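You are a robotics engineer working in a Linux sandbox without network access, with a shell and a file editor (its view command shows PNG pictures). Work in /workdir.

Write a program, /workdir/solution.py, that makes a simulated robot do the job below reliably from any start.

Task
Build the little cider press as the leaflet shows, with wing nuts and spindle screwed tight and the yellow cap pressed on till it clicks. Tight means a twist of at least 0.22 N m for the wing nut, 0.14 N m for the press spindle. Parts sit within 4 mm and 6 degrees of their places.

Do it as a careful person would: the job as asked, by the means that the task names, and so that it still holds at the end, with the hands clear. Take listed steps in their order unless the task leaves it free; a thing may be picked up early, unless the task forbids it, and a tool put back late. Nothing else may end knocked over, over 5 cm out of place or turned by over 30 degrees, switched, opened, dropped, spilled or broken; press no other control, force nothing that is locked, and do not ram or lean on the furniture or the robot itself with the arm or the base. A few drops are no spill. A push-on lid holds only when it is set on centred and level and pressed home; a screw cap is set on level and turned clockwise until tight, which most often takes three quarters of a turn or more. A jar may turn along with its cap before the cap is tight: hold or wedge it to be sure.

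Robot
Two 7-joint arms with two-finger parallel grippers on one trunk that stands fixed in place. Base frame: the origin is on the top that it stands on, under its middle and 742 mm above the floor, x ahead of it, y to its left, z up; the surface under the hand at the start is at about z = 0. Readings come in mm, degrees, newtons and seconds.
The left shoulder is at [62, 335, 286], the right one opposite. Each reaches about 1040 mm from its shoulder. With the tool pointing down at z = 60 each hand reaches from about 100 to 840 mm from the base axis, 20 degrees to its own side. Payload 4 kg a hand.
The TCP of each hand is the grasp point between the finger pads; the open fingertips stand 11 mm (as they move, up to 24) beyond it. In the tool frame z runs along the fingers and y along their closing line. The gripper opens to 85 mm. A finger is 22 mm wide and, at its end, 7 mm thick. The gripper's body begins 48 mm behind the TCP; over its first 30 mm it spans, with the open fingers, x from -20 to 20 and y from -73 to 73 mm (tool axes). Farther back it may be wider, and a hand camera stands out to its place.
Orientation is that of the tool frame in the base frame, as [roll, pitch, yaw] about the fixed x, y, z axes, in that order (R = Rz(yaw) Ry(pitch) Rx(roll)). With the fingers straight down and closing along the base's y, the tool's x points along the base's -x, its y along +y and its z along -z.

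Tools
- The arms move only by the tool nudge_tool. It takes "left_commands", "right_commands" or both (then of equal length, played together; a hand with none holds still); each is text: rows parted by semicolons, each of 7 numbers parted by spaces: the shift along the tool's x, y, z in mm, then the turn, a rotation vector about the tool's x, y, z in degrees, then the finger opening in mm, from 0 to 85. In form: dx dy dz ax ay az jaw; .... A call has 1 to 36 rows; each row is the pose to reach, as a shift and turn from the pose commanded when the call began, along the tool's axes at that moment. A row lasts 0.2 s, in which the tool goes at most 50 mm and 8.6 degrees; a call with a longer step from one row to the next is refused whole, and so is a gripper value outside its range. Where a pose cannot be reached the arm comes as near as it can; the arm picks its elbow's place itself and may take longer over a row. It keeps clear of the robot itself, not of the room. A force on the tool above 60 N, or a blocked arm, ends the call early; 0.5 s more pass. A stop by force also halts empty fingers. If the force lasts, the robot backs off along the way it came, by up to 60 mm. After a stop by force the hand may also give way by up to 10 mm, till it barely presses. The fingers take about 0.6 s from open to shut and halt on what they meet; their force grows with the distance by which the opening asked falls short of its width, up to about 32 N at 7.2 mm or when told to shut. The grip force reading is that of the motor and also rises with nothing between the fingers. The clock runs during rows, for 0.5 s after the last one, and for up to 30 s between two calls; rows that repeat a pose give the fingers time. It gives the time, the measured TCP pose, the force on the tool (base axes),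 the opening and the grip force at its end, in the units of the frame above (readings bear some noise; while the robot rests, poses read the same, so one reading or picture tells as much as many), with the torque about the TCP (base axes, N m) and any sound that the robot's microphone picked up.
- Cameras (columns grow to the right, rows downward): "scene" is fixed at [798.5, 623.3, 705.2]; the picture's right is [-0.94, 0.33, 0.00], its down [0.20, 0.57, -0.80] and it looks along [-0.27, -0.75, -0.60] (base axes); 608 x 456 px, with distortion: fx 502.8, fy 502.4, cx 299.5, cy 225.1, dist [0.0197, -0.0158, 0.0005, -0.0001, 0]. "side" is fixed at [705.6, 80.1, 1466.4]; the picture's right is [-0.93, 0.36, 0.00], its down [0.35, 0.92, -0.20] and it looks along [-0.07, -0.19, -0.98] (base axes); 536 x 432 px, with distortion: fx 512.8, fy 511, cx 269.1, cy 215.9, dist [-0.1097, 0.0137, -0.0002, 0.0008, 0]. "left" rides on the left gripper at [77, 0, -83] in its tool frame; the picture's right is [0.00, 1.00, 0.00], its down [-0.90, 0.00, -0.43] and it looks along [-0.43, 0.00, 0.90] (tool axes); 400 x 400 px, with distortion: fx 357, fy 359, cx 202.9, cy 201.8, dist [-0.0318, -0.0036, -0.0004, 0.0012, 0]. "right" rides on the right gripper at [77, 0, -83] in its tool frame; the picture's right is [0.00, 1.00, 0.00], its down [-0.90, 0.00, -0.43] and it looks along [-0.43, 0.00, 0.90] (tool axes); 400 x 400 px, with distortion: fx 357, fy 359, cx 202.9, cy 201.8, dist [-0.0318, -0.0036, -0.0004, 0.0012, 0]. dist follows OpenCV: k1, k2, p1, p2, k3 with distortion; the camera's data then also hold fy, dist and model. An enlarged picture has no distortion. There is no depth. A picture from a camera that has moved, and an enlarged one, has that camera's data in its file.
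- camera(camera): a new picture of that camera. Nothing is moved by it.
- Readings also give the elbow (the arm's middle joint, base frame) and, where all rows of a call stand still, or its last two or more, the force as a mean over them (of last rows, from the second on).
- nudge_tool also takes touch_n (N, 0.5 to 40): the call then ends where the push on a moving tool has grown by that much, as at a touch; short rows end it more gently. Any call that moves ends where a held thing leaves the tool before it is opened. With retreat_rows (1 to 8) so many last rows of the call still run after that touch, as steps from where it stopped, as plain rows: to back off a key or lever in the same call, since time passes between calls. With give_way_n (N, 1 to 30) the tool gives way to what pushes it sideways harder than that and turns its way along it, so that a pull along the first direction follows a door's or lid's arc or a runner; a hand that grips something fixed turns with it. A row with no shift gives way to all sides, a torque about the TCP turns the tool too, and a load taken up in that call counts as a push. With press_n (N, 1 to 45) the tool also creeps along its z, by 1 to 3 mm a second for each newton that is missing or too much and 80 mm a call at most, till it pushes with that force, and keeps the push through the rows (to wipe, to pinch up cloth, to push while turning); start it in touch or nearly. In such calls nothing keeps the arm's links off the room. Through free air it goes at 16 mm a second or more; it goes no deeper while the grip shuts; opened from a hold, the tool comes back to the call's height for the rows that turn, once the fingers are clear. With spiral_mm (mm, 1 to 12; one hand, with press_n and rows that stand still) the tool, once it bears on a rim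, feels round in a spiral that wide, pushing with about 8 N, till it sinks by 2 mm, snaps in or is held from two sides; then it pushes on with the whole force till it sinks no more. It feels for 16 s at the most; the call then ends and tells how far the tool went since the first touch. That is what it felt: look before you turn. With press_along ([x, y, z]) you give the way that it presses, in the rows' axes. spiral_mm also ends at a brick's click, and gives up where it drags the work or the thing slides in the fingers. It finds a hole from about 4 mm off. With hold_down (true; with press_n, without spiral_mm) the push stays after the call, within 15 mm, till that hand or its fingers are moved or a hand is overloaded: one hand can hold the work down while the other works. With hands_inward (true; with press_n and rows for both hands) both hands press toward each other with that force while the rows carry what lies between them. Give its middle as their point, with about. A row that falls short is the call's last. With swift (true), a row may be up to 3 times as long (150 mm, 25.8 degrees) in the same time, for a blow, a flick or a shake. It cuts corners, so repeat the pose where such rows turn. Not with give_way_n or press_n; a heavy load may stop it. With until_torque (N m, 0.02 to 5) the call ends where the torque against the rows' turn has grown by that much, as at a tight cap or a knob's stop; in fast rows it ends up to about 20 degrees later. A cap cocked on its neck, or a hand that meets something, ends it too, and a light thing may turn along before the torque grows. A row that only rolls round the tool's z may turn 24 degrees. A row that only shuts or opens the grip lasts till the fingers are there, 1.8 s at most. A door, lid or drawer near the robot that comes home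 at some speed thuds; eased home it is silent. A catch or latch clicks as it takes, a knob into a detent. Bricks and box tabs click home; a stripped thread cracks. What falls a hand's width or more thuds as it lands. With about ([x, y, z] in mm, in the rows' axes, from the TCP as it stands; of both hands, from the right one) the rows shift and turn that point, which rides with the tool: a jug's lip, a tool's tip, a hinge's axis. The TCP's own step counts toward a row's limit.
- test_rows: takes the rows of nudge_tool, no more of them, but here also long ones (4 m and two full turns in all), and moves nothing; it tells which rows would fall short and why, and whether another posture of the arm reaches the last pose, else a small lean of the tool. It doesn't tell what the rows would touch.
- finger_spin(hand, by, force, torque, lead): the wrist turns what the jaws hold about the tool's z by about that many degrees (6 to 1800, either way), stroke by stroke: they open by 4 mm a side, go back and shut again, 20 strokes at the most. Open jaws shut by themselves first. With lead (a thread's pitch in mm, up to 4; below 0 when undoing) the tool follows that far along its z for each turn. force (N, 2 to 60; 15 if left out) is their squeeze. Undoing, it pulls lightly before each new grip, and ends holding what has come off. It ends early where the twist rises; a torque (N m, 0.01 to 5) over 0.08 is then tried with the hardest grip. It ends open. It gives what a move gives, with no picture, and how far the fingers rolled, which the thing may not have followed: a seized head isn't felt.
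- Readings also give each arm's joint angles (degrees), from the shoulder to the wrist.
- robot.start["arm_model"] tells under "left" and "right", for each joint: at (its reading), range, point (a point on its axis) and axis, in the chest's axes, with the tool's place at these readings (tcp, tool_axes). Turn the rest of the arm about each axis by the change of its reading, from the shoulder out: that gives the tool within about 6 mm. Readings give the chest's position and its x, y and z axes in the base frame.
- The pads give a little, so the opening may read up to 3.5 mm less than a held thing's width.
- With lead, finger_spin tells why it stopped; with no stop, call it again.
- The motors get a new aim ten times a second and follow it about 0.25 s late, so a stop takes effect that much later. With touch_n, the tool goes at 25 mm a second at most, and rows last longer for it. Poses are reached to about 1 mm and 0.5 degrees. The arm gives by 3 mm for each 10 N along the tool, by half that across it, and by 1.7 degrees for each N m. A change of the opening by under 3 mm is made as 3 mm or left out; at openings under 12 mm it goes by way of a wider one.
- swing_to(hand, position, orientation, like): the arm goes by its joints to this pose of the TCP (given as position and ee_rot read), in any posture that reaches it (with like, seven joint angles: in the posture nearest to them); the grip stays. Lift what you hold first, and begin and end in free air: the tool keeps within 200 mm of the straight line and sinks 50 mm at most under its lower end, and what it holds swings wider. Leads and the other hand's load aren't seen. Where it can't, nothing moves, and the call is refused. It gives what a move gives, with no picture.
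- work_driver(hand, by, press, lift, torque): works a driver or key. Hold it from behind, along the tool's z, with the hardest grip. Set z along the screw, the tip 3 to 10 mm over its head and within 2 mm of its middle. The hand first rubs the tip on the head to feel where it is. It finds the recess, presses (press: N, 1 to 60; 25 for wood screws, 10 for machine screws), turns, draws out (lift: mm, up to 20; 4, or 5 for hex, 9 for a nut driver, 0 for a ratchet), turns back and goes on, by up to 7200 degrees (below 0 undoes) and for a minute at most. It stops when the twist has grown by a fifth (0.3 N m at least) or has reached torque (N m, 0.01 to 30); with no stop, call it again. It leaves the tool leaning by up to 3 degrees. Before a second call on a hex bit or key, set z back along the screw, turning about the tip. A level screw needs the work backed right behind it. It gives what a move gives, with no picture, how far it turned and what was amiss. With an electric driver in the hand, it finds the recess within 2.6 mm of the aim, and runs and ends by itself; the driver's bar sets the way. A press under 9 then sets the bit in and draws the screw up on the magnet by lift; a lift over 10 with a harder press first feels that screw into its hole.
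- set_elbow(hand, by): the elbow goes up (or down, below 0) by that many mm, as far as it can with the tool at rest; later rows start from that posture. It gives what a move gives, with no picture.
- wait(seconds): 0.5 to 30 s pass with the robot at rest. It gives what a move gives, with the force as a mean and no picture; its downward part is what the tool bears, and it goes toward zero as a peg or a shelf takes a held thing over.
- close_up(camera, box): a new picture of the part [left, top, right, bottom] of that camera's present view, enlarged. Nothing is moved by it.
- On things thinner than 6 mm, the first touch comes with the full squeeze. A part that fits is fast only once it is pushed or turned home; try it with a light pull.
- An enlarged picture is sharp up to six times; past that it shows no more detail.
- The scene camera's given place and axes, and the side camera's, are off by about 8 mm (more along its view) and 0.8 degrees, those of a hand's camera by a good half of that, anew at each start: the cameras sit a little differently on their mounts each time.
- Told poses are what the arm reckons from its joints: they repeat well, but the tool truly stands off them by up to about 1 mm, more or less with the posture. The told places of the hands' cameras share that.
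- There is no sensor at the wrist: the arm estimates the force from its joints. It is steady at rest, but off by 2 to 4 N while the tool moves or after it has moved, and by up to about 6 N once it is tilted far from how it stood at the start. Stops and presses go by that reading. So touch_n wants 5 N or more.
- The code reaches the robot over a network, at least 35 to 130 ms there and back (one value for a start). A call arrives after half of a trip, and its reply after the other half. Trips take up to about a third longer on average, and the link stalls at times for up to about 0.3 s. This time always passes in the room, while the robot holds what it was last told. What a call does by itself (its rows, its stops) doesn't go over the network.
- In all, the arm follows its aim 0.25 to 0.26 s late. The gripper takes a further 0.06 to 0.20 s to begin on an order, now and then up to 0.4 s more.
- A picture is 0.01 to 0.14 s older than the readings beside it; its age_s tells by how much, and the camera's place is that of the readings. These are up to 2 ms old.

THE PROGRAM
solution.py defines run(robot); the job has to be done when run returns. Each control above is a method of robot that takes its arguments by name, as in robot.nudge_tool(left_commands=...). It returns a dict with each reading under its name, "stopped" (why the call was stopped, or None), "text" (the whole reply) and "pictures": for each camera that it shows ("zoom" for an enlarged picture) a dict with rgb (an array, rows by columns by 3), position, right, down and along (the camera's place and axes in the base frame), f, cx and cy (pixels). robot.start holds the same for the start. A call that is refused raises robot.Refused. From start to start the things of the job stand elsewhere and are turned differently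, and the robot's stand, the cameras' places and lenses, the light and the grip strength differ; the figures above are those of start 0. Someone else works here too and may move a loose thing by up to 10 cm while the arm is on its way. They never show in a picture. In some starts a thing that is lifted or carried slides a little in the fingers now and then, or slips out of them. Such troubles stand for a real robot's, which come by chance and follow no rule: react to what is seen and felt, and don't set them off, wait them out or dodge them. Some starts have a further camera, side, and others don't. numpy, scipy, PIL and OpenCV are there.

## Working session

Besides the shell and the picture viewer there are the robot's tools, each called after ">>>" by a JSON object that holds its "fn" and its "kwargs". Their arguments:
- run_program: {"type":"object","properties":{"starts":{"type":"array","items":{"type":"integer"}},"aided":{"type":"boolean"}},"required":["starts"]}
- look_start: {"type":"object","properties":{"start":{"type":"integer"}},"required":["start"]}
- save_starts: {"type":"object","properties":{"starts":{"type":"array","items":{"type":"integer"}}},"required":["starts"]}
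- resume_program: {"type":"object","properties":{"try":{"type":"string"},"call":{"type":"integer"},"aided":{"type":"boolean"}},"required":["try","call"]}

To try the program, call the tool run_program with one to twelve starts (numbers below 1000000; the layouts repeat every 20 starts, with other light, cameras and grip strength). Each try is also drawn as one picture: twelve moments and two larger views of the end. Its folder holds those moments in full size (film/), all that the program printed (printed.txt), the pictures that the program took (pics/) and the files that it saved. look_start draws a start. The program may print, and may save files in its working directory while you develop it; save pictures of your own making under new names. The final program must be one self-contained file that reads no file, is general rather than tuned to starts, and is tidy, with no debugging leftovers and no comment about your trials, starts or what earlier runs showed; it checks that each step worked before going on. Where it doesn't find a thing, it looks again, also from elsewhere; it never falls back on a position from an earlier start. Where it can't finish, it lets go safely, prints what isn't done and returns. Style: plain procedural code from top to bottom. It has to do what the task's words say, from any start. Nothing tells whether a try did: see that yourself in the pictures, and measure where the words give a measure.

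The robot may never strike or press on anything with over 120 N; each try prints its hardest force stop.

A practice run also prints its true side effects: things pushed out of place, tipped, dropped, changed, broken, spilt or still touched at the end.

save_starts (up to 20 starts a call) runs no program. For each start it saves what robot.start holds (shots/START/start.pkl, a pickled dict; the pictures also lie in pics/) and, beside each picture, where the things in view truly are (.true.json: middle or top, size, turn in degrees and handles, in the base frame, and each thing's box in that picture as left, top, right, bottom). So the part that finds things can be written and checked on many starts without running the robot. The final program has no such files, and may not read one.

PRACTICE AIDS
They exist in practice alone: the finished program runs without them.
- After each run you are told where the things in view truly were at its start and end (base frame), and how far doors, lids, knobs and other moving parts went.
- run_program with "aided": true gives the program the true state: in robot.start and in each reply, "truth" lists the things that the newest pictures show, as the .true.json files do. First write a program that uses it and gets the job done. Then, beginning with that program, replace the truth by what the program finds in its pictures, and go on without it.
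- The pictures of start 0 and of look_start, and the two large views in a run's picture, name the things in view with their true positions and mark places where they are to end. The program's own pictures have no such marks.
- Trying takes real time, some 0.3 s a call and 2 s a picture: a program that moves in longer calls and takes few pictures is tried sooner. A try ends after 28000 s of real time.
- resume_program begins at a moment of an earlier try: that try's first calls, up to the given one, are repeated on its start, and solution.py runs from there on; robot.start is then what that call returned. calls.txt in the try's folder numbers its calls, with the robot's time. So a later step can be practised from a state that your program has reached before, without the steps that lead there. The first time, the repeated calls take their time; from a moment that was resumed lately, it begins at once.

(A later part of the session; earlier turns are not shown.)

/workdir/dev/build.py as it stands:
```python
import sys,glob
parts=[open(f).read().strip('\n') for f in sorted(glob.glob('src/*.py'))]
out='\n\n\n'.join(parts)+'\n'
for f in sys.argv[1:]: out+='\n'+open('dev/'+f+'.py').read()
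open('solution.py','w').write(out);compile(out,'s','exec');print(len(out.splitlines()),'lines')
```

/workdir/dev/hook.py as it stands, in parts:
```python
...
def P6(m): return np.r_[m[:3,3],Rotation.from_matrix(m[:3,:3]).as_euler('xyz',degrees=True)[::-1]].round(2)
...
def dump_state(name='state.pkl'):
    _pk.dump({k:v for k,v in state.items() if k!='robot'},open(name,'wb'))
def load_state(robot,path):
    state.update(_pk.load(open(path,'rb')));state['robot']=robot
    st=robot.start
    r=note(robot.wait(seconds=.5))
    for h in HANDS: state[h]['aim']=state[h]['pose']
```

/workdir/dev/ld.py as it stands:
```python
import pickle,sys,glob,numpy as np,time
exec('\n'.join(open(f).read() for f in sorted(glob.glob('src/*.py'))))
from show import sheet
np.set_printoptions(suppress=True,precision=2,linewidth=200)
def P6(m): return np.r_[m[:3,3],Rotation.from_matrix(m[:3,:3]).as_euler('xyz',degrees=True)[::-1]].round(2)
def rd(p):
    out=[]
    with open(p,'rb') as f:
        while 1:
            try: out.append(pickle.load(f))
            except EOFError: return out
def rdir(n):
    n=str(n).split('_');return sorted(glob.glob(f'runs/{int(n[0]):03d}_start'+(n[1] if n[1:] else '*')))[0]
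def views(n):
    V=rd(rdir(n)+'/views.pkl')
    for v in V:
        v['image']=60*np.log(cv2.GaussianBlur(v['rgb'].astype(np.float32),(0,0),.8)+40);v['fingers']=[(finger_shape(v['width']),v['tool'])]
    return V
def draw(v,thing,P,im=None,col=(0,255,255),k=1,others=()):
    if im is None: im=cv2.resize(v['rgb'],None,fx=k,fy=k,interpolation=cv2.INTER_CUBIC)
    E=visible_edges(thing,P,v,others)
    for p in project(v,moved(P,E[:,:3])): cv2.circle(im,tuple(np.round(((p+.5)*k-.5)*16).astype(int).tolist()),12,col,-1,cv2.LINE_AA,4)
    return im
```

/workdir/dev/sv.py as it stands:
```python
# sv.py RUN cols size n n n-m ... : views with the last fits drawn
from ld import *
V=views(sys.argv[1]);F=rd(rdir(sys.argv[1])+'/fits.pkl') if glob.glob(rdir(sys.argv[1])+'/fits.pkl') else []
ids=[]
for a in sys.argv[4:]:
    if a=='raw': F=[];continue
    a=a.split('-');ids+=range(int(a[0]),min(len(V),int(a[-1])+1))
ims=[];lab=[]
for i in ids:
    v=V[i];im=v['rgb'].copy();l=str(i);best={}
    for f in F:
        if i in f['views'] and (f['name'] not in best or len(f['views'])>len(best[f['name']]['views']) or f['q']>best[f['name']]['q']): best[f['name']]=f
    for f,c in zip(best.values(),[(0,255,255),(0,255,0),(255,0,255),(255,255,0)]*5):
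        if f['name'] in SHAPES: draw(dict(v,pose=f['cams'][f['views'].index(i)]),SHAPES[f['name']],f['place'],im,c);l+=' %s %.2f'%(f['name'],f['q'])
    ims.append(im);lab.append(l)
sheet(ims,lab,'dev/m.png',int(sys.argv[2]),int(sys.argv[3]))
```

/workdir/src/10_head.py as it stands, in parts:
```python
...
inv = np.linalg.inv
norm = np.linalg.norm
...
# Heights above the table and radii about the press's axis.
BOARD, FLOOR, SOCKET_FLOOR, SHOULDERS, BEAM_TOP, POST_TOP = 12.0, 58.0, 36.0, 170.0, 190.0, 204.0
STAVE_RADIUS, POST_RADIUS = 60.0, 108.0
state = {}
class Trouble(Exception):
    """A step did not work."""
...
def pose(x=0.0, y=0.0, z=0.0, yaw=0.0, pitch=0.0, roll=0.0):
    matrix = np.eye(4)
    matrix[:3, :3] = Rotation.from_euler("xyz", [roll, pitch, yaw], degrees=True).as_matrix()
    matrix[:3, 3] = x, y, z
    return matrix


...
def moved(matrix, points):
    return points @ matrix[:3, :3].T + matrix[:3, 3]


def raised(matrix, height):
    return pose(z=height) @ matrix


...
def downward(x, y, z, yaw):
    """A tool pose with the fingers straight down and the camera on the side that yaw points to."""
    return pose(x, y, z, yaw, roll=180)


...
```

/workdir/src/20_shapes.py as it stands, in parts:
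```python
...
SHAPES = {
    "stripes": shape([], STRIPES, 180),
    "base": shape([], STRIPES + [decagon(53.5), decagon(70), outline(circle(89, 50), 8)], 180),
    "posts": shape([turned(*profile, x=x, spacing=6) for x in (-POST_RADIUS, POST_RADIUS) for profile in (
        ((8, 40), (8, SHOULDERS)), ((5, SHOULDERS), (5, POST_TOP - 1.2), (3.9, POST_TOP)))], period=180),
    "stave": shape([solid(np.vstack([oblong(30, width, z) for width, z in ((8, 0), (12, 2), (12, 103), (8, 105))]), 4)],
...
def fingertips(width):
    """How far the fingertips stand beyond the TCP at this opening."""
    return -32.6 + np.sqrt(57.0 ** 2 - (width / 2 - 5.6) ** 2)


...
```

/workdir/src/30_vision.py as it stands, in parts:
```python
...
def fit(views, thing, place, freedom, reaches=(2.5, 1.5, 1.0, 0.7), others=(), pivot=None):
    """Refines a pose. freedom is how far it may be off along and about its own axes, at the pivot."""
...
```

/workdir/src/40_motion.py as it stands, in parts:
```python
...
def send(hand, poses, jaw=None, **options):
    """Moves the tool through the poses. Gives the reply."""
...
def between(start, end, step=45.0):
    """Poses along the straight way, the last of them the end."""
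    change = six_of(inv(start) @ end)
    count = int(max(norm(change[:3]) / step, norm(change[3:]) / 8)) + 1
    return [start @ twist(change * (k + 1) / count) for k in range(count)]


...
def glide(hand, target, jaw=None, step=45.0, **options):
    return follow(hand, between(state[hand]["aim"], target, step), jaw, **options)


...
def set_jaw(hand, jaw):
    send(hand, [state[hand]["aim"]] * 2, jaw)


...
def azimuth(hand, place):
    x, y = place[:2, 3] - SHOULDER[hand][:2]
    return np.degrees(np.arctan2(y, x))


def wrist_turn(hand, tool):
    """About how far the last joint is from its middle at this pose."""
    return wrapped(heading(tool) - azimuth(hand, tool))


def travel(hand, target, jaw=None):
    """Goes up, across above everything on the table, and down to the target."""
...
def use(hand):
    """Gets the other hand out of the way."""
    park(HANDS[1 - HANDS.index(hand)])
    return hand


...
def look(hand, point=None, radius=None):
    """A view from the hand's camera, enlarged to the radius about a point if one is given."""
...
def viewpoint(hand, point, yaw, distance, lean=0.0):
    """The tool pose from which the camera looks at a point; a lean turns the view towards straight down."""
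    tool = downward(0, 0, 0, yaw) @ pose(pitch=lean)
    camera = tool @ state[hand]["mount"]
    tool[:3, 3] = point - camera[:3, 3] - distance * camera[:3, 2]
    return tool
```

>>> {"fn": "resume_program", "kwargs": {"try": "008_start0", "call": 92}}

```text
start 0: the program ran to its end; ended at 254 s after 108 calls; force stops 0; side effects: none; picture: runs/010_start0/film.png
truly, at the start (base frame, mm): oak stave middle [627.0, -530.0, 65.0], turned 90.0 degrees; oak stave middle [627.0, -484.0, 65.0], turned 90.0 degrees; oak stave middle [627.0, -438.0, 65.0], turned 90.0 degrees; oak stave middle [627.0, -392.0, 65.0], turned 90.0 degrees; oak stave middle [627.0, -346.0, 65.0], turned 90.0 degrees; oak stave middle [559.0, -530.0, 65.0], turned 90.0 degrees; oak stave middle [559.0, -484.0, 65.0], turned 90.0 degrees; oak stave middle [559.0, -438.0, 65.0], turned 90.0 degrees; oak stave middle [559.0, -392.0, 65.0], turned 90.0 degrees; oak stave middle [559.0, -346.0, 65.0], turned 90.0 degrees; steel hoop middle [430.0, -435.0, 24.0], turned 90.0 degrees; pressing plate middle [410.0, 85.0, 41.0], turned 90.0 degrees; pressing block middle [395.0, 220.0, 40.0], turned 90.0 degrees; cross beam middle [615.0, -145.0, 22.0], turned 90.0 degrees; press handle middle [515.0, 115.0, 19.0], turned 90.0 degrees; wing nut middle [605.0, 130.0, 24.0], turned 90.0 degrees
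truly, at the end (base frame, mm): oak stave middle [627.0, -530.0, 65.0], turned 90.0 degrees; oak stave middle [627.0, -484.0, 65.0], turned 90.0 degrees; oak stave middle [627.0, -438.0, 65.0], turned 90.0 degrees; oak stave middle [627.0, -392.0, 65.0], turned 90.0 degrees; oak stave middle [627.0, -346.0, 65.0], turned 90.0 degrees; oak stave middle [559.0, -530.0, 65.0], turned 90.0 degrees; oak stave middle [420.0, -194.0, 91.0], turned -126.0 degrees; oak stave middle [398.0, -164.0, 91.0], turned -162.0 degrees; oak stave middle [398.0, -126.0, 91.0], turned 162.0 degrees; oak stave middle [455.0, -85.0, 91.0], turned 90.0 degrees; steel hoop middle [430.0, -435.0, 24.0], turned 90.0 degrees; pressing plate middle [410.0, 85.0, 41.0], turned 90.0 degrees; pressing block middle [395.0, 220.0, 40.0], turned 90.0 degrees; cross beam middle [615.0, -145.0, 22.0], turned 90.0 degrees; press handle middle [515.0, 115.0, 19.0], turned 90.0 degrees; wing nut middle [605.0, 130.0, 24.0], turned 90.0 degrees
30.6 None {} 
  send right 2 {} [ 558.4 -483.3  178.7  -89.8   -0.3  179.8] e [-0.11  0.43 -1.02 -0.09 -0.   -0.11] F [ 2.6 -1.  -1.6] T [ 0.19  0.52 -0.2 ] w 30.0 t 231.5 None {} 
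  fit ['stave'] [19, 20] [ 419.66 -193.91   63.44  143.94   -0.31   -0.51] d [ 0.17  0.78 -2.45 -0.59 -0.17 -0.03] q 0.95
  fit ['base'] [19, 20] [ 454.7  -144.78    0.05   90.12    0.     -0.  ] d [ 0.14 -0.11  0.05 -0.    0.    0.01] q 0.83
  send right 3 {} [ 419.  -191.5  178.2   54.4    0.3  179.5] e [-0.28  0.11  0.01 -0.14  0.1  -0.23] F [ 2.09 -1.09 -1.33] T [ 0.16  0.47 -0.04] w 30.0 t 241.8 None {} 
  send right 3 {} [ 419.  -191.6  178.4   54.4    0.3  179.5] e [-0.37  0.17 -0.19 -0.14  0.1  -0.23] F [ 2.21 -1.18 -1.24] T [ 0.17  0.47 -0.03] w 30.0 t 243.0 None {} 
  send right 3 {} [ 419.3 -190.6  178.3   53.9    0.3  179.5] e [ 0.62 -0.17 -0.1  -0.14  0.1   0.27] F [ 2.36 -0.94 -0.76] T [ 0.09  0.44 -0.01] w 30.0 t 244.2 None {} 
  send right 3 {} [ 419.1 -191.4  178.1   53.9    0.9  179.8] e [-0.14  0.14  0.11  0.16 -0.5   0.26] F [ 2.46 -1.45 -1.31] T [0.18 0.51 0.05] w 30.0 t 245.4 None {} 
  send right 5 {'touch_n': 6} [ 419.4 -191.6  169.2   54.3    0.4  179.4] e [-0.13  0.5   0.01 -0.24  0.   -0.13] F [ 4.4 -2.5  0.3] T [0.02 0.31 0.03] w 30.0 t 248.1 None {} 
bottom [-0.86  0.1  14.99  0.14  0.24 -0.  ]
  send right 5 {'touch_n': 8} [ 419.2 -192.4  165.    54.3    0.2  179.5] e [ -1.     0.9  -14.78  -0.14   0.2   -0.13] F [ 3.7 -1.9  0.4] T [0.01 0.37 0.02] w 30.0 t 250.7 stopped in row 4 (right hand): the force on the tool changed by as much as was asked; the commanded pose now lies on the row's line, as far along as the tool got {} 
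bottom [-1.1   0.48 10.79  0.13  0.14 -0.2 ]
  send right 3 {} [ 418.6 -190.9  165.7   54.3    0.4  179.8] e [ 0.87 -1.36 -0.71  0.3  -0.2  -0.  ] F [ 3.43 -2.35  1.53] T [ 0.24  0.54 -0.1 ] w 36.1 t 252.1 None {} 
t_width: 36.1
right_grasp_force: 0.0
right_joint angles: [35.6, 20.8, 18.7, 110.7, -8.0, 50.0, 41.5]
right_elbow: [186.1, -247.1, 678.9]
right joints allow a turn about the tool's z of: [280.0, -210.0]
chest position: [0.1, -0.2, 285.9]
chest axes: [[1.0, 0.0, 0.0], [0.0, 1.0, 0.0], [0.0, 0.0, 1.0]]
  send right 2 {} [ 418.3 -190.9  215.1   54.3    0.3  179.7] e [ 0.43 -1.2   0.1   0.11 -0.04 -0.  ] F [ 1.7 -0.6 -1.7] T [ 0.04  0.45 -0.03] w 36.1 t 253.1 None {} 
  fit ['stave'] [23] [ 418.49 -193.7    36.13  144.02   -0.26   -0.17] d [-0.94  0.87  0.07 -0.17 -0.27 -0.1 ] q 0.61
[-0.94  0.87  0.07 -0.1  -0.27 -0.17]
```

```bash
cd /workdir; grep -v '^right\|^left\|^chest' runs/010_start0/printed.txt | cut -c1-230 | head -70; python3 dev/sv.py 10 4 400 0-11
```

```text
  fit ['stave'] [0] [ 558.75 -346.3    11.98    0.07    0.02   -0.23] d [-0.25 -0.3  -0.02 -0.23  0.02  0.07] q 0.79
  send right 1 {'touch_n': 8} [ 557.7 -345.4  127.2  -89.9   -0.1  179.9] e [-0.43  1.09  0.39 -0.08 -0.13 -0.03] F [ 3.3 -1.3 -1.1] T [ 0.26  0.61 -0.03] w 45.9 t 137.0 None {} 
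  send right 2 {} [ 558.  -345.2  127.3  -89.9   -0.1  179.9] e [-0.5   0.46  0.17 -0.06 -0.09 -0.02] F [ 3.3  -1.03 -1.02] T [ 0.22  0.6  -0.07] w 30.0 t 138.2 None {} 
  send right 2 {} [ 558.5 -345.   178.4  -89.9   -0.1  180. ] e [-0.54 -0.18 -0.98  0.06 -0.07 -0.01] F [ 3.6  0.4 -2.1] T [-0.03  0.52 -0.04] w 30.0 t 139.1 None {} 
  fit ['stave'] [1, 2] [454.34 -84.49  65.34   0.18  -0.3   -0.46] d [ 0.03  0.6  -0.33 -0.28 -0.39  0.03] q 0.96
  fit ['base'] [1, 2] [ 454.87 -144.72    0.11   90.12   -0.      0.  ] d [ 0.2  -0.28  0.11  0.   -0.    0.01] q 0.91
  send right 3 {} [454.8 -86.  175.6 -89.9   0.6 179.6] e [ 0.74 -0.08  0.16  0.07 -0.18  0.01] F [ 2.48 -0.58 -1.77] T [0.05 0.53 0.1 ] w 30.0 t 146.7 None {} 
  send right 3 {} [454.  -84.8 175.6 -89.9   0.6 179.6] e [-0.46  0.72  0.18  0.07 -0.18  0.01] F [ 2.35 -0.83 -1.38] T [0.06 0.43 0.05] w 30.0 t 147.8 None {} 
  send right 3 {} [455.2 -85.2 176.4 -89.9   0.1 179.5] e [-0.06 -0.47 -0.63 -0.03  0.31  0.01] F [ 2.3  -0.09 -1.14] T [-0.1   0.43 -0.04] w 30.0 t 149.0 None {} 
  send right 3 {} [455.  -85.  175.3 -89.9   0.6 179.6] e [-0.26 -0.28  0.47  0.07 -0.18  0.01] F [ 2.07 -0.81 -1.48] T [ 0.08  0.38 -0.04] w 30.0 t 150.2 None {} 
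  send right 5 {'touch_n': 6} [454.6 -85.5 166.5 -89.9   0.6 179.6] e [ 0.24  0.12  0.27  0.07 -0.18  0.01] F [ 2.1 -0.5 -1.6] T [0.07 0.43 0.11] w 30.0 t 152.9 None {} 
bottom [-0.07  0.13 14.73 -0.01 -0.07  0.18]
  send right 5 {'touch_n': 8} [455.  -85.3 153.2 -89.9   0.5 179.6] e [ 0.   -0.23 -5.43  0.07 -0.08  0.01] F [ 1.6  0.3 -1.1] T [-0.01  0.34  0.06] w 30.0 t 155.9 stopped in row 5 (right hand): the force on the tool changed by as
bottom [ 0.43  0.13  1.43 -0.01 -0.07  0.08]
  send right 3 {} [454.9 -85.4 153.2 -89.9   0.6 179.6] e [ 0.1  0.1 -0.  -0.  -0.1 -0. ] F [ 1.59  0.18 -1.66] T [-0.04  0.34  0.06] w 36.1 t 157.5 None {} 
_width: 36.1
  send right 2 {} [454.5 -85.3 203.2 -89.9   0.6 179.7] e [-0.03  0.47  0.    0.1  -0.07 -0.  ] F [ 2.3  0.4 -1.7] T [-0.14  0.36 -0.12] w 36.1 t 158.7 None {} 
  fit ['stave'] [5] [454.61 -84.12  38.16   0.1    0.01   0.22] d [-0.14  0.6   2.05  0.22  0.01 -0.02] q 0.81
[-0.14  0.6   2.05 -0.02  0.01  0.22]
  fit ['stave'] [6] [ 558.87 -391.93   11.98   -0.05    0.     -0.18] d [-0.13  0.07 -0.02 -0.18  0.   -0.05] q 0.82
  send right 1 {'touch_n': 8} [ 558.7 -391.8  127.   -90.3   -0.4  179.6] e [ 0.23  0.18  0.6  -0.4   0.22  0.25] F [ 1.6 -0.5 -1. ] T [ 0.03  0.41 -0.07] w 45.9 t 166.5 None {} 
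  send right 2 {} [ 558.8 -391.7  127.4  -90.1   -0.4  179.6] e [ 0.06  0.02  0.02 -0.28  0.16 -0.03] F [ 1.28 -0.83 -0.47] T [ 0.06  0.37 -0.11] w 30.0 t 167.9 None {} 
  send right 2 {} [ 559.5 -391.3  178.   -90.    -0.5  179.7] e [-0.36 -0.68 -0.59 -0.09  0.21 -0.12] F [ 1.4 -0.7 -2. ] T [ 0.14  0.28 -0.16] w 30.0 t 169.1 None {} 
  fit ['stave'] [7, 8] [ 396.23 -126.82   64.26   72.26    0.04   -0.44] d [ 0.03  0.7  -1.83 -0.54  0.02  0.08] q 0.91
  fit ['base'] [7, 8] [ 454.99 -144.7     0.11   90.13   -0.      0.  ] d [ 0.21 -0.39  0.11  0.   -0.    0.03] q 0.83
  send right 3 {} [ 399.8 -127.   176.8  -17.9    0.3  179.7] e [ 0.1  -0.06  0.54  0.08  0.02 -0.09] F [ 1.55 -0.32 -1.25] T [-0.1   0.28  0.05] w 30.0 t 176.8 None {} 
  send right 5 {'touch_n': 6} [ 399.2 -126.9  168.1  -17.9    0.3  179.7] e [-0.5   0.03  0.24  0.08  0.02 -0.09] F [1.7 0.  0.9] T [-0.1   0.4   0.05] w 30.0 t 179.6 None {} 
bottom [ 0.16  0.36 14.96  0.09 -0.08 -0.02]
  send right 5 {'touch_n': 8} [ 399.4 -126.6  153.5  -17.9    0.3  179.6] e [-0.43 -0.29 -4.16 -0.02  0.02 -0.09] F [1.3 0.4 0.7] T [-0.15  0.5   0.06] w 30.0 t 182.7 stopped in row 5 (right hand): the force on the tool changed by
bottom [ 0.27  0.36  0.16  0.1   0.02 -0.02]
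  send right 3 {} [ 399.4 -126.5  153.5  -17.9    0.3  179.6] e [-0.03 -0.1  -0.    0.    0.   -0.  ] F [1.73 0.72 0.14] T [-0.09  0.44  0.06] w 36.1 t 184.1 None {} 
width: 36.1
  send right 2 {} [ 399.2 -126.8  204.   -18.     0.3  179.7] e [-0.12  0.28 -0.5   0.1  -0.    0.1 ] F [ 1.5 -1.5 -1. ] T [ 0.1   0.45 -0.14] w 36.1 t 185.1 None {} 
  fit ['stave'] [11] [ 398.11 -126.44   36.66   72.09    0.36   -0.64] d [-0.07 -0.26  0.55 -0.65  0.36 -0.04] q 0.65
[-0.07 -0.26  0.55 -0.04  0.36 -0.65]
  fit ['stave'] [12] [ 559.02 -438.03   11.97   -0.04    0.04   -0.17] d [ 0.02 -0.03 -0.03 -0.17  0.04 -0.04] q 0.86
  send right 1 {'touch_n': 8} [ 558.5 -438.1  128.2  -90.1    0.   179.9] e [ 0.42  0.59 -0.6  -0.06 -0.17  0.06] F [ 1.8 -1.1 -0.6] T [0.19 0.4  0.07] w 45.9 t 193.2 None {} 
  send right 2 {} [ 558.5 -437.6  128.3  -90.1   -0.2 -180. ] e [-0.21  0.42 -0.52  0.06  0.08  0.04] F [ 2.14 -0.72 -0.63] T [ 0.03  0.33 -0.02] w 30.0 t 194.6 None {} 
  send right 2 {} [ 558.5 -437.5  178.   -90.    -0.3  180. ] e [-0.25  0.29 -0.07  0.04  0.16 -0.07] F [ 2.8  0.3 -1.8] T [-0.04  0.57 -0.06] w 30.0 t 195.6 None {} 
  fit ['stave'] [13, 14] [ 396.49 -165.02   62.92  108.23    0.14   -0.69] d [-0.47  1.06 -2.45 -0.76  0.    0.02] q 0.93
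  fit ['base'] [13, 14] [ 454.61 -144.43    0.01   90.11    0.     -0.  ] d [ 0.48 -0.01  0.01 -0.    0.    0.  ] q 0.82
  send right 3 {} [ 400.  -161.   179.1   18.1    0.6  179.9] e [ 0.4  -0.54 -0.34 -0.14  0.13 -0.07] F [ 1.93 -0.09 -2.18] T [-0.1   0.39 -0.03] w 30.0 t 204.9 None {} 
  send right 3 {} [ 400.  -162.4  179.1   18.1    1.  -179.8] e [-0.04  0.79 -0.33  0.16 -0.27 -0.07] F [ 1.85 -0.29 -2.62] T [ 0.04  0.39 -0.04] w 30.0 t 206.1 None {} 
  send right 3 {} [ 399.1 -161.1  178.5   17.6    0.6  179.9] e [-0.48 -0.73  0.28 -0.13  0.13  0.43] F [ 2.06 -0.59 -2.96] T [ 0.08  0.37 -0.03] w 30.0 t 207.2 None {} 
  send right 3 {} [ 400.3 -161.5  178.7   18.1    0.6  179.9] e [ 0.53  0.02  0.06 -0.14  0.13 -0.07] F [ 1.75 -0.87 -2.57] T [ 0.05  0.29 -0.07] w 30.0 t 208.4 None {} 
  send right 5 {'touch_n': 6} [ 399.8 -161.4  172.8   18.1    0.7  179.9] e [ 0.05 -0.23 -3.03 -0.14  0.03 -0.07] F [ 0.8 -1.8 -0.4] T [0.22 0.23 0.01] w 30.0 t 211.3 stopped in row 5 (right hand): the force on the tool changed by
bottom [ 0.   -0.28 18.13  0.07  0.14 -0.03]
  send right 6 {'touch_n': 8} [ 400.2 -161.2  172.8   18.1    0.5  179.9] e [  0.25  -0.31 -22.04  -0.14   0.23  -0.07] F [ 1.8 -1.1 -0.4] T [ 0.16  0.27 -0.05] w 30.0 t 213.6 stopped in row 3 (right hand): the force on the tool c
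bottom [ 0.01 -1.01 18.02  0.07  0.14 -0.23]
  send right 1 {} [ 400.3 -161.3  175.7   18.1    0.9 -179.8] e [ 0.06  0.13  0.1   0.3  -0.4   0.  ] F [ 2.4 -1.  -0.9] T [ 0.16  0.5  -0.18] w 30.0 t 214.4 None {} 
  send right 3 {} [ 400.6 -162.8  178.6   18.1    0.5  179.9] e [ 0.41  0.55  0.16 -0.14  0.23 -0.07] F [ 2.5  -1.13 -1.41] T [ 0.16  0.5  -0.21] w 30.0 t 215.5 None {} 
  send right 3 {} [ 399.9 -162.3  179.2   18.1    0.9 -179.8] e [-0.1  -0.14 -0.43  0.16 -0.17 -0.07] F [ 3.06 -0.88 -1.69] T [ 0.29  0.53 -0.1 ] w 30.0 t 216.7 None {} 
  send right 4 {'touch_n': 8} [ 400.2 -162.5  167.1   18.1    0.9 -179.8] e [ 0.12  0.14 -0.33  0.16 -0.17 -0.07] F [ 3.7 -0.3 -0.9] T [0.04 0.46 0.01] w 30.0 t 218.1 None {} 
bottom [ 0.19  0.23 12.34  0.07 -0.16  0.17]
  send right 3 {} [ 400.2 -162.5  167.    18.1    0.9 -179.8] e [ 0.09  0.1  -0.13  0.11 -0.12 -0.05] F [ 3.18 -0.61 -0.82] T [0.08 0.45 0.01] w 36.1 t 219.5 None {} 
t_width: 36.1
  send right 2 {} [ 400.  -162.7  217.9   18.     0.7 -179.8] e [-0.21  0.2  -0.99  0.08  0.12  0.06] F [2.5 0.1 0.1] T [-0.01  0.35 -0.02] w 36.1 t 220.5 None {} 
  fit ['stave'] [17] [ 396.91 -163.31   35.48  107.98    0.16   -0.56] d [-0.01  0.71 -0.53 -0.56  0.16 -0.12] q 0.63
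[-0.01  0.71 -0.53 -0.12  0.16 -0.56]
  fit ['stave'] [18] [ 558.91 -483.92   11.99    0.08    0.02   -0.21] d [-0.09  0.08 -0.01 -0.21  0.02  0.08] q 0.79
  send right 1 {'touch_n': 8} [ 558.6 -483.8  127.8  -89.9   -0.4  179.8] e [ 0.29  0.35 -0.19 -0.18  0.19 -0.02] F [ 2.3 -1.1 -0.6] T [0.17 0.5  0.05] w 45.9 t 229.4 None {} 
  send right 2 {} [ 558.8 -483.   127.7  -89.9   -0.4  179.8] e [-0.6   0.05 -0.04 -0.13  0.14 -0.01] F [ 2.18 -0.95 -0.36] T [0.08 0.49 0.04] w 30.0 t 230.6 None {} 
  send right 2 {} [ 558.4 -483.3  178.7  -89.8   -0.3  179.8] e [-0.11  0.43 -1.02 -0.09 -0.   -0.11] F [ 2.6 -1.  -1.6] T [ 0.19  0.52 -0.2 ] w 30.0 t 231.5 None {} 
  fit ['stave'] [19, 20] [ 419.66 -193.91   63.44  143.94   -0.31   -0.51] d [ 0.17  0.78 -2.45 -0.59 -0.17 -0.03] q 0.95
  fit ['base'] [19, 20] [ 454.7  -144.78    0.05   90.12    0.     -0.  ] d [ 0.14 -0.11  0.05 -0.    0.    0.01] q 0.83
  send right 3 {} [ 419.  -191.5  178.2   54.4    0.3  179.5] e [-0.28  0.11  0.01 -0.14  0.1  -0.23] F [ 2.09 -1.09 -1.33] T [ 0.16  0.47 -0.04] w 30.0 t 241.8 None {} 
  send right 3 {} [ 419.  -191.6  178.4   54.4    0.3  179.5] e [-0.37  0.17 -0.19 -0.14  0.1  -0.23] F [ 2.21 -1.18 -1.24] T [ 0.17  0.47 -0.03] w 30.0 t 243.0 None {} 
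  send right 3 {} [ 419.3 -190.6  178.3   53.9    0.3  179.5] e [ 0.62 -0.17 -0.1  -0.14  0.1   0.27] F [ 2.36 -0.94 -0.76] T [ 0.09  0.44 -0.01] w 30.0 t 244.2 None {} 
  send right 3 {} [ 419.1 -191.4  178.1   53.9    0.9  179.8] e [-0.14  0.14  0.11  0.16 -0.5   0.26] F [ 2.46 -1.45 -1.31] T [0.18 0.51 0.05] w 30.0 t 245.4 None {} 
  send right 5 {'touch_n': 6} [ 419.4 -191.6  169.2   54.3    0.4  179.4] e [-0.13  0.5   0.01 -0.24  0.   -0.13] F [ 4.4 -2.5  0.3] T [0.02 0.31 0.03] w 30.0 t 248.1 None {} 
```

View /workdir/dev/m.png

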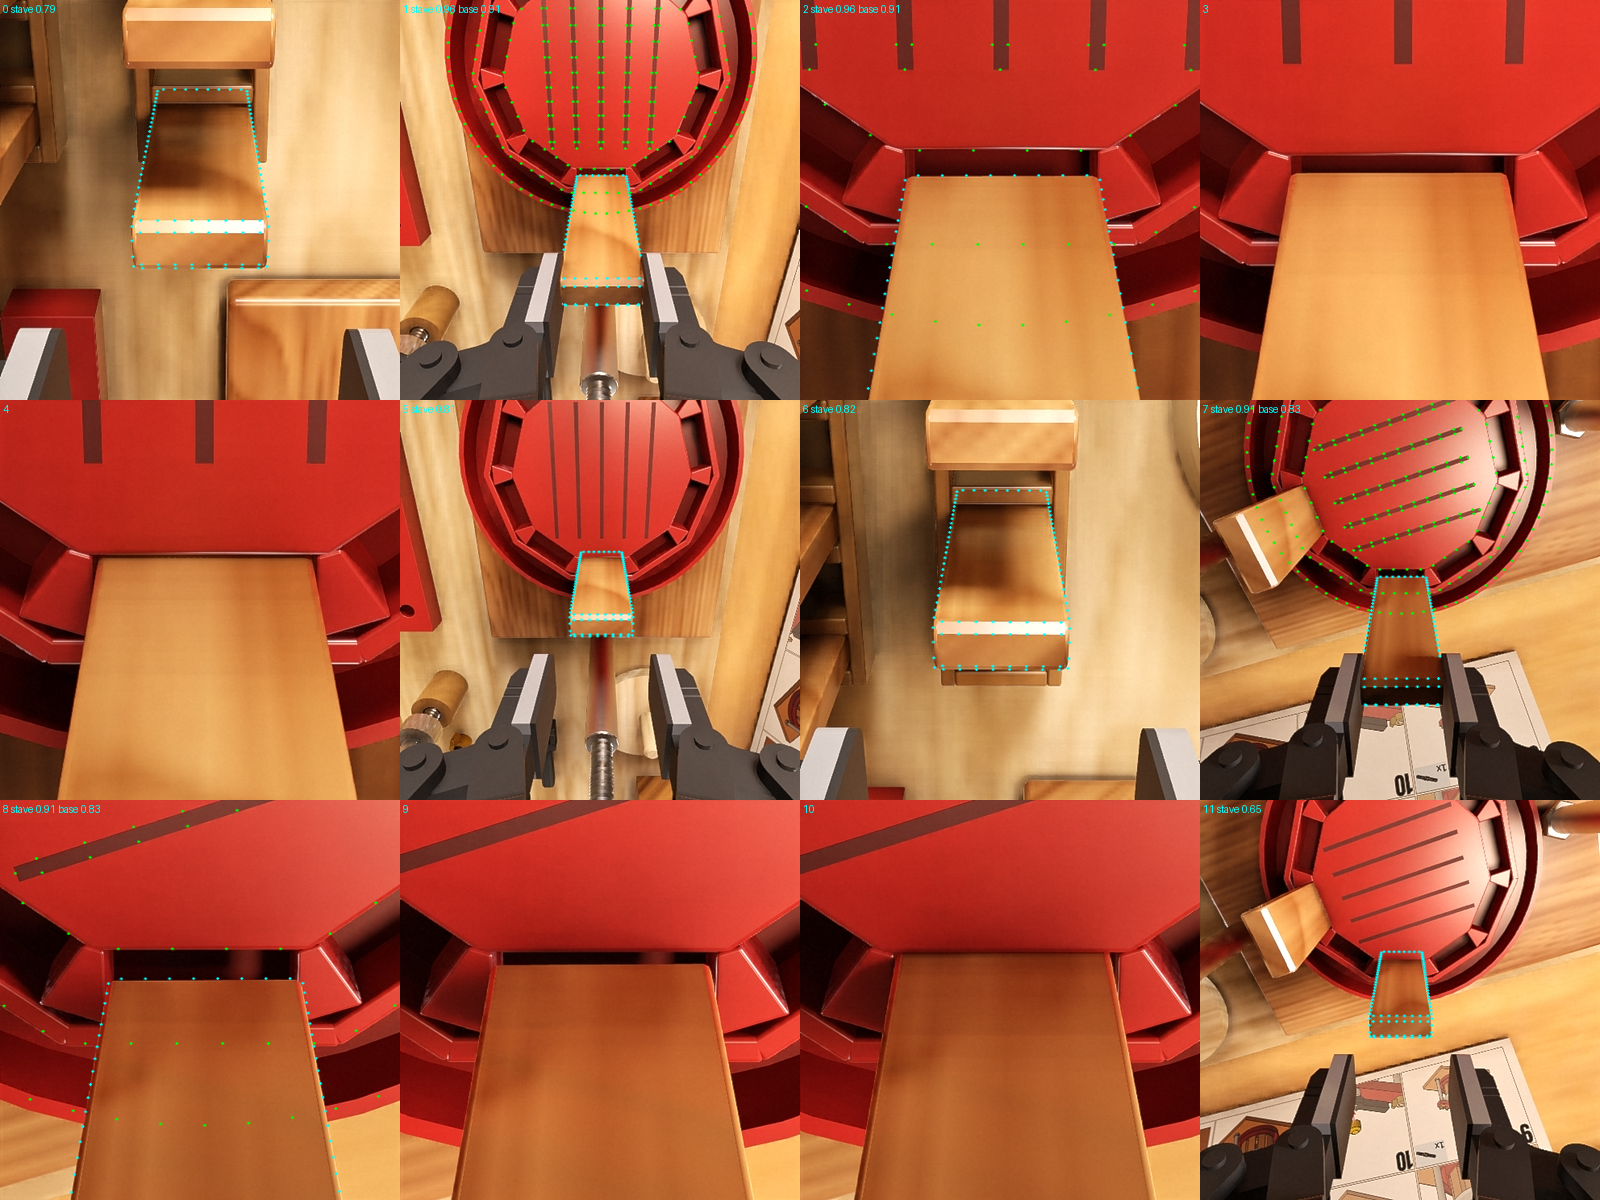

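```bash
cd /workdir
sed -i 's/12.0, 58.0, 36.0, 170.0/12.0, 58.0, 38.0, 170.0/' src/10_head.py
cat > src/60_handle.py <<'E'
# ---------------------------------------------------------------- taking and placing

# For each part: the opening to approach it with, its width in the grip, how high above its
# underside the fingertips hold it, and how high the fingers first come near it.
HOLDS = {"stave": (46, 30, 92, 105), "hoop": (40, 15, 11, 23), "plate": (44, 16, 36, 58), "block": (64, 40, 36, 56),
         "beam": (60, 34, 3, 20), "nut": (44, 20, 2, 23), "spindle": (58, 31, 56.5, 96), "handle": (50, 24, 2, 14),
         "cap": (48, 22, 2.5, 15)}


def grip_of(name, yaw):
    """The tool's pose in the part's frame, with the camera on the side that yaw points to."""
    _, width, height, _ = HOLDS[name]
    return downward(0, 0, height + fingertips(width), yaw) @ pose(y=65.0 if name == "hoop" else 0.0)


def held_pose(hand):
    return state[hand]["pose"] @ inv(state[hand]["grip"])


def take(hand, name, place, grip):
    arm, thing = state[hand], SHAPES[name]
    opening, width, height, top = HOLDS[name]
    travel(hand, raised(place @ grip, top - height + 45), opening)
    view = look(hand, moved(place, thing["middle"]), thing["radius"] + 10)
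    place, quality = fit([view], thing, place, (3, 3, 0.1, 0.1, 0.1, 4 if thing["period"] else 0))
    glide(hand, raised(place @ grip, top - height + 6))
    if not glide(hand, place @ grip, step=5, touch_n=8):
        raise Trouble("touch")
    set_jaw(hand, 0)
    arm["grip"] = inv(place) @ arm["pose"]
    arm["hang"] = arm["grip"][2, 3] + 5
    glide(hand, raised(arm["aim"], 50))


def insert(hand, goal, mouth, depth, force=7):
    """Lowers the held part from its mouth, a height above the goal, to depth. Gives the height it got to."""
    arm, bias = state[hand], np.zeros(2)
    for _ in range(3):
        glide(hand, pose(*bias, mouth + 5) @ goal @ arm["grip"])
        target = pose(*bias, mouth + 1.5) @ goal @ arm["grip"]
        send(hand, between(arm["aim"], target, 2) + [target])
        error = (held_pose(hand) - goal)[:2, 3]
        print("   err", error)
        if norm(error) < 0.35:
            break
        bias -= 0.8 * error
    glide(hand, pose(*bias, depth) @ goal @ arm["grip"], step=4, touch_n=force)
    print("   at", P6(inv(goal) @ held_pose(hand)), arm["force"])
    return held_pose(hand)[2, 3] - goal[2, 3]


def let_go(hand, opening):
    arm = state[hand]
    send(hand, [arm["aim"]] * 3, opening)
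    glide(hand, raised(arm["aim"], 45))
    arm["hang"] = 30
E
cat > dev/x3.py <<'E'
def socket(press,k): return press@pose(yaw=36*k)@pose(STAVE_RADIUS,0,SOCKET_FLOOR,90)
def best(hand,name,place,yaws): return min([grip_of(name,y) for y in yaws],key=lambda g:abs(wrist_turn(hand,place@g)))
def inhand(hand,name,fr=(1,1,.2,.5,1,.5)):
    arm=state[hand];g=arm['grip'];v=look(hand)
    p,q=fit([v],SHAPES[name],v['tool']@inv(g),fr,pivot=g);arm['grip']=inv(p)@v['tool'];return v
def run(robot):
    load_state(robot,'/workdir/dev/state0.pkl');state['vfit']=1;state['vsend']=0
    hand='right';arm=state[hand];press=arm['press'];S=SHAPES['stave']
    for j,(sx,sy) in zip((1,5,6,7,8,9),[(559,-530)]+[(627,-346-46*k) for k in range(5)]):
        place=pose(sx,sy,BOARD,0)
        take(hand,'stave',place,best(hand,'stave',place,(90,-90)));g=arm['grip']
        goal=socket(press,j)
        if (goal@g)[:2,0]@(goal[:2,3]-press[:2,3])>0: goal=goal@pose(yaw=180)
        if abs(wrist_turn(hand,goal@g))>135: goal=goal@pose(yaw=180)
        travel(hand,raised(goal@g,FLOOR-SOCKET_FLOOR+8))
        v=inhand(hand,'stave')
        p2,q=fit([v],SHAPES['stripes'],press,(1,1,.05,.05,.05,.1),(1.2,.8));goal=p2@inv(press)@goal
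        for off in(0,.7,-.7,1.4,-1.4):
            if insert(hand,goal@pose(x=off),20,13.5)<16: break
        let_go(hand,37)
    travel(hand,viewpoint(hand,press[:3,3]+[0,0,100],azimuth(hand,press),300,15),85);look(hand,press[:3,3]+[0,0,120],100)
    dump_state()
E
python3 dev/build.py hook x3
```

```text
719 lines
```

>>> {"fn": "resume_program", "kwargs": {"try": "010_start0", "call": 200}}

```text
start 0: the program ran to its end; ended at 414 s after 113 calls; force stops 0; side effects: none; picture: runs/011_start0/film.png
truly, at the start (base frame, mm): oak stave middle [627.0, -530.0, 65.0], turned 90.0 degrees; oak stave middle [627.0, -484.0, 65.0], turned 90.0 degrees; oak stave middle [627.0, -438.0, 65.0], turned 90.0 degrees; oak stave middle [627.0, -392.0, 65.0], turned 90.0 degrees; oak stave middle [627.0, -346.0, 65.0], turned 90.0 degrees; oak stave middle [559.0, -530.0, 65.0], turned 90.0 degrees; oak stave middle [559.0, -484.0, 65.0], turned 90.0 degrees; oak stave middle [559.0, -438.0, 65.0], turned 90.0 degrees; oak stave middle [559.0, -392.0, 65.0], turned 90.0 degrees; oak stave middle [559.0, -346.0, 65.0], turned 90.0 degrees; steel hoop middle [430.0, -435.0, 24.0], turned 90.0 degrees; pressing plate middle [410.0, 85.0, 41.0], turned 90.0 degrees; pressing block middle [395.0, 220.0, 40.0], turned 90.0 degrees; cross beam middle [615.0, -145.0, 22.0], turned 90.0 degrees; press handle middle [515.0, 115.0, 19.0], turned 90.0 degrees; wing nut middle [605.0, 130.0, 24.0], turned 90.0 degrees
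truly, at the end (base frame, mm): oak stave middle [490.0, -96.0, 91.0], turned -126.0 degrees; oak stave middle [512.0, -127.0, 91.0], turned -162.0 degrees; oak stave middle [512.0, -164.0, 91.0], turned 162.0 degrees; oak stave middle [490.0, -193.0, 91.0], turned -54.0 degrees; oak stave middle [455.0, -205.0, 91.0], turned -90.0 degrees; oak stave middle [420.0, -97.0, 91.0], turned 126.0 degrees; oak stave middle [420.0, -194.0, 91.0], turned -126.0 degrees; oak stave middle [398.0, -164.0, 91.0], turned -162.0 degrees; oak stave middle [398.0, -126.0, 91.0], turned 162.0 degrees; oak stave middle [455.0, -85.0, 91.0], turned 90.0 degrees; steel hoop middle [430.0, -435.0, 24.0], turned 90.0 degrees; pressing plate middle [410.0, 85.0, 41.0], turned 90.0 degrees; pressing block middle [395.0, 220.0, 40.0], turned 90.0 degrees; cross beam middle [615.0, -145.0, 22.0], turned 90.0 degrees; press handle middle [515.0, 115.0, 19.0], turned 90.0 degrees; wing nut middle [605.0, 130.0, 24.0], turned 90.0 degrees
] q 0.87
  fit ['stripes'] [1] [ 454.7  -145.06   -0.     90.1    -0.      0.  ] d [-0.15 -0.11 -0.    0.   -0.   -0.01] q 1.04
   err [0.23 0.49]
   err [-0.17 -0.51]
   err [ 0.03 -0.31]
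   at [-0.1  -0.18 13.39  0.05  0.05 -0.07] [ 1.4 -0.7 -1. ]
  fit ['stave'] [2] [ 626.68 -345.41   12.      0.11    0.01   -0.02] d [-0.32  0.59 -0.   -0.02  0.01  0.11] q 0.79
  fit ['stave'] [3] [ 455.27 -204.8    65.99 -179.96    0.01   -0.15] d [ 0.24 -0.25 -0.01 -0.21 -0.1   0.02] q 0.76
  fit ['stripes'] [3] [ 454.72 -144.7     0.     90.1     0.      0.  ] d [ 0.21 -0.13  0.    0.    0.   -0.01] q 1.04
   err [ 0.35 -0.35]
   err [-0.25  1.06]
   err [-0.45 -0.75]
   at [ 0.05  0.35 13.58 -0.08  0.01  0.17] [ 2.  -0.2 -1.7]
  fit ['stave'] [4] [ 626.63 -391.51   12.      0.17    0.01   -0.02] d [-0.37  0.49  0.   -0.02  0.01  0.17] q 0.76
  fit ['stave'] [5] [ 490.01 -194.26   65.5  -143.7     0.12    0.06] d [-0.03  0.06 -0.   -0.13  0.17 -0.04] q 0.79
  fit ['stripes'] [5] [ 454.3  -144.85    0.     90.11    0.     -0.  ] d [ 0.07  0.3   0.   -0.    0.   -0.  ] q 1.02
   err [0.71 0.41]
   err [-0.65 -1.17]
   err [0.01 0.71]
   at [ 0.06 -0.53 13.5   0.13  0.08 -0.05] [ 1.8 -0.4 -1.2]
  fit ['stave'] [6] [ 626.94 -437.63   12.      0.09    0.01   -0.02] d [-0.06  0.37  0.   -0.02  0.01  0.09] q 0.82
  fit ['stave'] [7] [ 512.72 -163.18   65.83   72.14   -0.12   -0.21] d [-0.17 -0.31  0.03 -0.37 -0.14  0.02] q 1.01
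  fit ['stripes'] [7] [ 454.74 -144.72   -0.     90.1     0.      0.  ] d [ 0.2  -0.14 -0.    0.    0.   -0.  ] q 0.05
   err [0.24 0.05]
   at [ 0.14 -0.95 13.03  0.01  0.07  0.01] [ 2.5 -1.  -1.5]
  fit ['stave'] [8] [ 626.7  -483.65   12.      0.21    0.01   -0.02] d [-0.3   0.35  0.   -0.02  0.01  0.21] q 0.81
  fit ['stave'] [9] [ 511.03 -125.6    66.11  108.45   -0.15   -0.25] d [ 0.85 -0.14  0.01 -0.29 -0.26 -0.01] q 0.75
  fit ['stripes'] [9] [ 454.69 -144.86   -0.     90.1     0.      0.  ] d [ 0.06 -0.09 -0.    0.    0.   -0.01] q 0.04
   err [ 0.24 -0.15]
   at [-0.34 -0.04 13.21  0.3   0.15 -0.01] [ 1.3  0.8 -2.4]
  fit ['stave'] [10] [ 626.85 -529.48   12.      0.03    0.01   -0.01] d [-0.15  0.52 -0.   -0.01  0.01  0.03] q 0.89
  fit ['stave'] [11] [489.66 -96.14  65.11 144.05   0.04  -0.09] d [ 0.2  -0.79  0.02 -0.56 -0.03  0.01] q 0.79
  fit ['stripes'] [11] [ 454.65 -144.99   -0.     90.11   -0.      0.  ] d [-0.08 -0.06 -0.    0.   -0.    0.01] q 0.04
   err [ 0.09 -0.24]
   at [-0.49 -0.11 13.51 -0.06  0.08  0.03] [ 2.4  2.1 -1.8]
```

```bash
cd /workdir; tail -1 runs/011_start0/calls.txt; python3 - <<'E'
s=open('dev/x3.py').read();open('dev/xl.py','w').write(s[:s.index('def run')]+'''
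def overview(hand,z=130,r=110,d=280,turn=0,lean=5):
    p=state[hand]['press'];c=p[:3,3]+[0,0,z]
    travel(hand,viewpoint(hand,c,azimuth(hand,p)+turn,d,lean),85);return look(hand,c,r)
''')
E
cat > dev/x4.py <<'E'
def run(robot):
    load_state(robot,'/workdir/runs/011_start0/state.pkl');state['vfit']=1;state['vsend']=0
    hand='right';arm=state[hand];press=arm['press']
    place=pose(430,-435,BOARD,0)
    take(hand,'hoop',place,best(hand,'hoop',place,(0,)));print('w',arm['width'],arm['force'],arm['torque'])
    v=inhand(hand,'hoop',(3,3,2,6,6,0));g=arm['grip']
    goal=min([press@pose(z=123,yaw=y) for y in(0,180)],key=lambda p:abs(wrist_turn(hand,p@g)))
    travel(hand,raised(goal@g,35));v=inhand(hand,'hoop',(3,3,2,6,6,0))
    robot.close_up(camera='scene',box=[250,130,400,280])
    insert(hand,goal,20,10);look(hand);robot.close_up(camera='scene',box=[250,130,400,280])
    let_go(hand,26);v=overview(hand);fit([v],SHAPES['hoop'],goal,(2,2,6,2,2,0),(5,3,2,1))
    place=pose(410,85,BOARD,0)
    take(hand,'plate',place,best(hand,'plate',place,(50,)));print('w',arm['width'],arm['force'],arm['torque'])
    g=arm['grip'];goal=press@pose(z=FLOOR,yaw=-90-50)
    travel(hand,raised(goal@g,100));v=inhand(hand,'plate',(3,1,1,1,3,0))
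    insert(hand,goal,88,-3);look(hand)
    let_go(hand,26);v=overview(hand);fit([v],SHAPES['plate'],goal,(2,2,6,2,2,0),(5,3,2,1))
    hand=use('left');arm=state[hand];press=arm['press']
    place=pose(395,220,BOARD,90)
    take(hand,'block',place,best(hand,'block',place,(0,180)));print('w',arm['width'],arm['force'],arm['torque'])
    g=arm['grip'];goal=min([press@pose(z=100,yaw=y) for y in(0,180)],key=lambda p:abs(wrist_turn(hand,p@g)))
    travel(hand,raised(goal@g,55));v=inhand(hand,'block',(3,1,1,1,3,1))
    robot.close_up(camera='scene',box=[250,130,400,280])
    insert(hand,goal,16,-35);look(hand);goal=held_pose(hand)
    let_go(hand,50);v=overview(hand);fit([v],SHAPES['block'],goal,(2,2,6,2,2,3),(5,3,2,1))
    hand=use('right');arm=state[hand];press=arm['press']
    place=pose(615,-145,BOARD,90)
    take(hand,'beam',place,best(hand,'beam',place,(0,180)));print('w',arm['width'],arm['force'],arm['torque'])
    g=arm['grip'];goal=min([press@pose(z=SHOULDERS,yaw=y) for y in(0,180)],key=lambda p:abs(wrist_turn(hand,p@g)))
    travel(hand,raised(goal@g,45));v=inhand(hand,'beam',(3,1,.5,1,1,1))
    insert(hand,goal,34,-3);look(hand)
    let_go(hand,50);v=overview(hand,180,140,330);fit([v],SHAPES['beam'],goal,(2,2,6,2,2,3),(5,3,2,1))
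    robot.close_up(camera='scene',box=[250,130,400,280])
    dump_state()
E
python3 dev/build.py hook xl x4
```

```text
313 414.4 s close_up
741 lines
```

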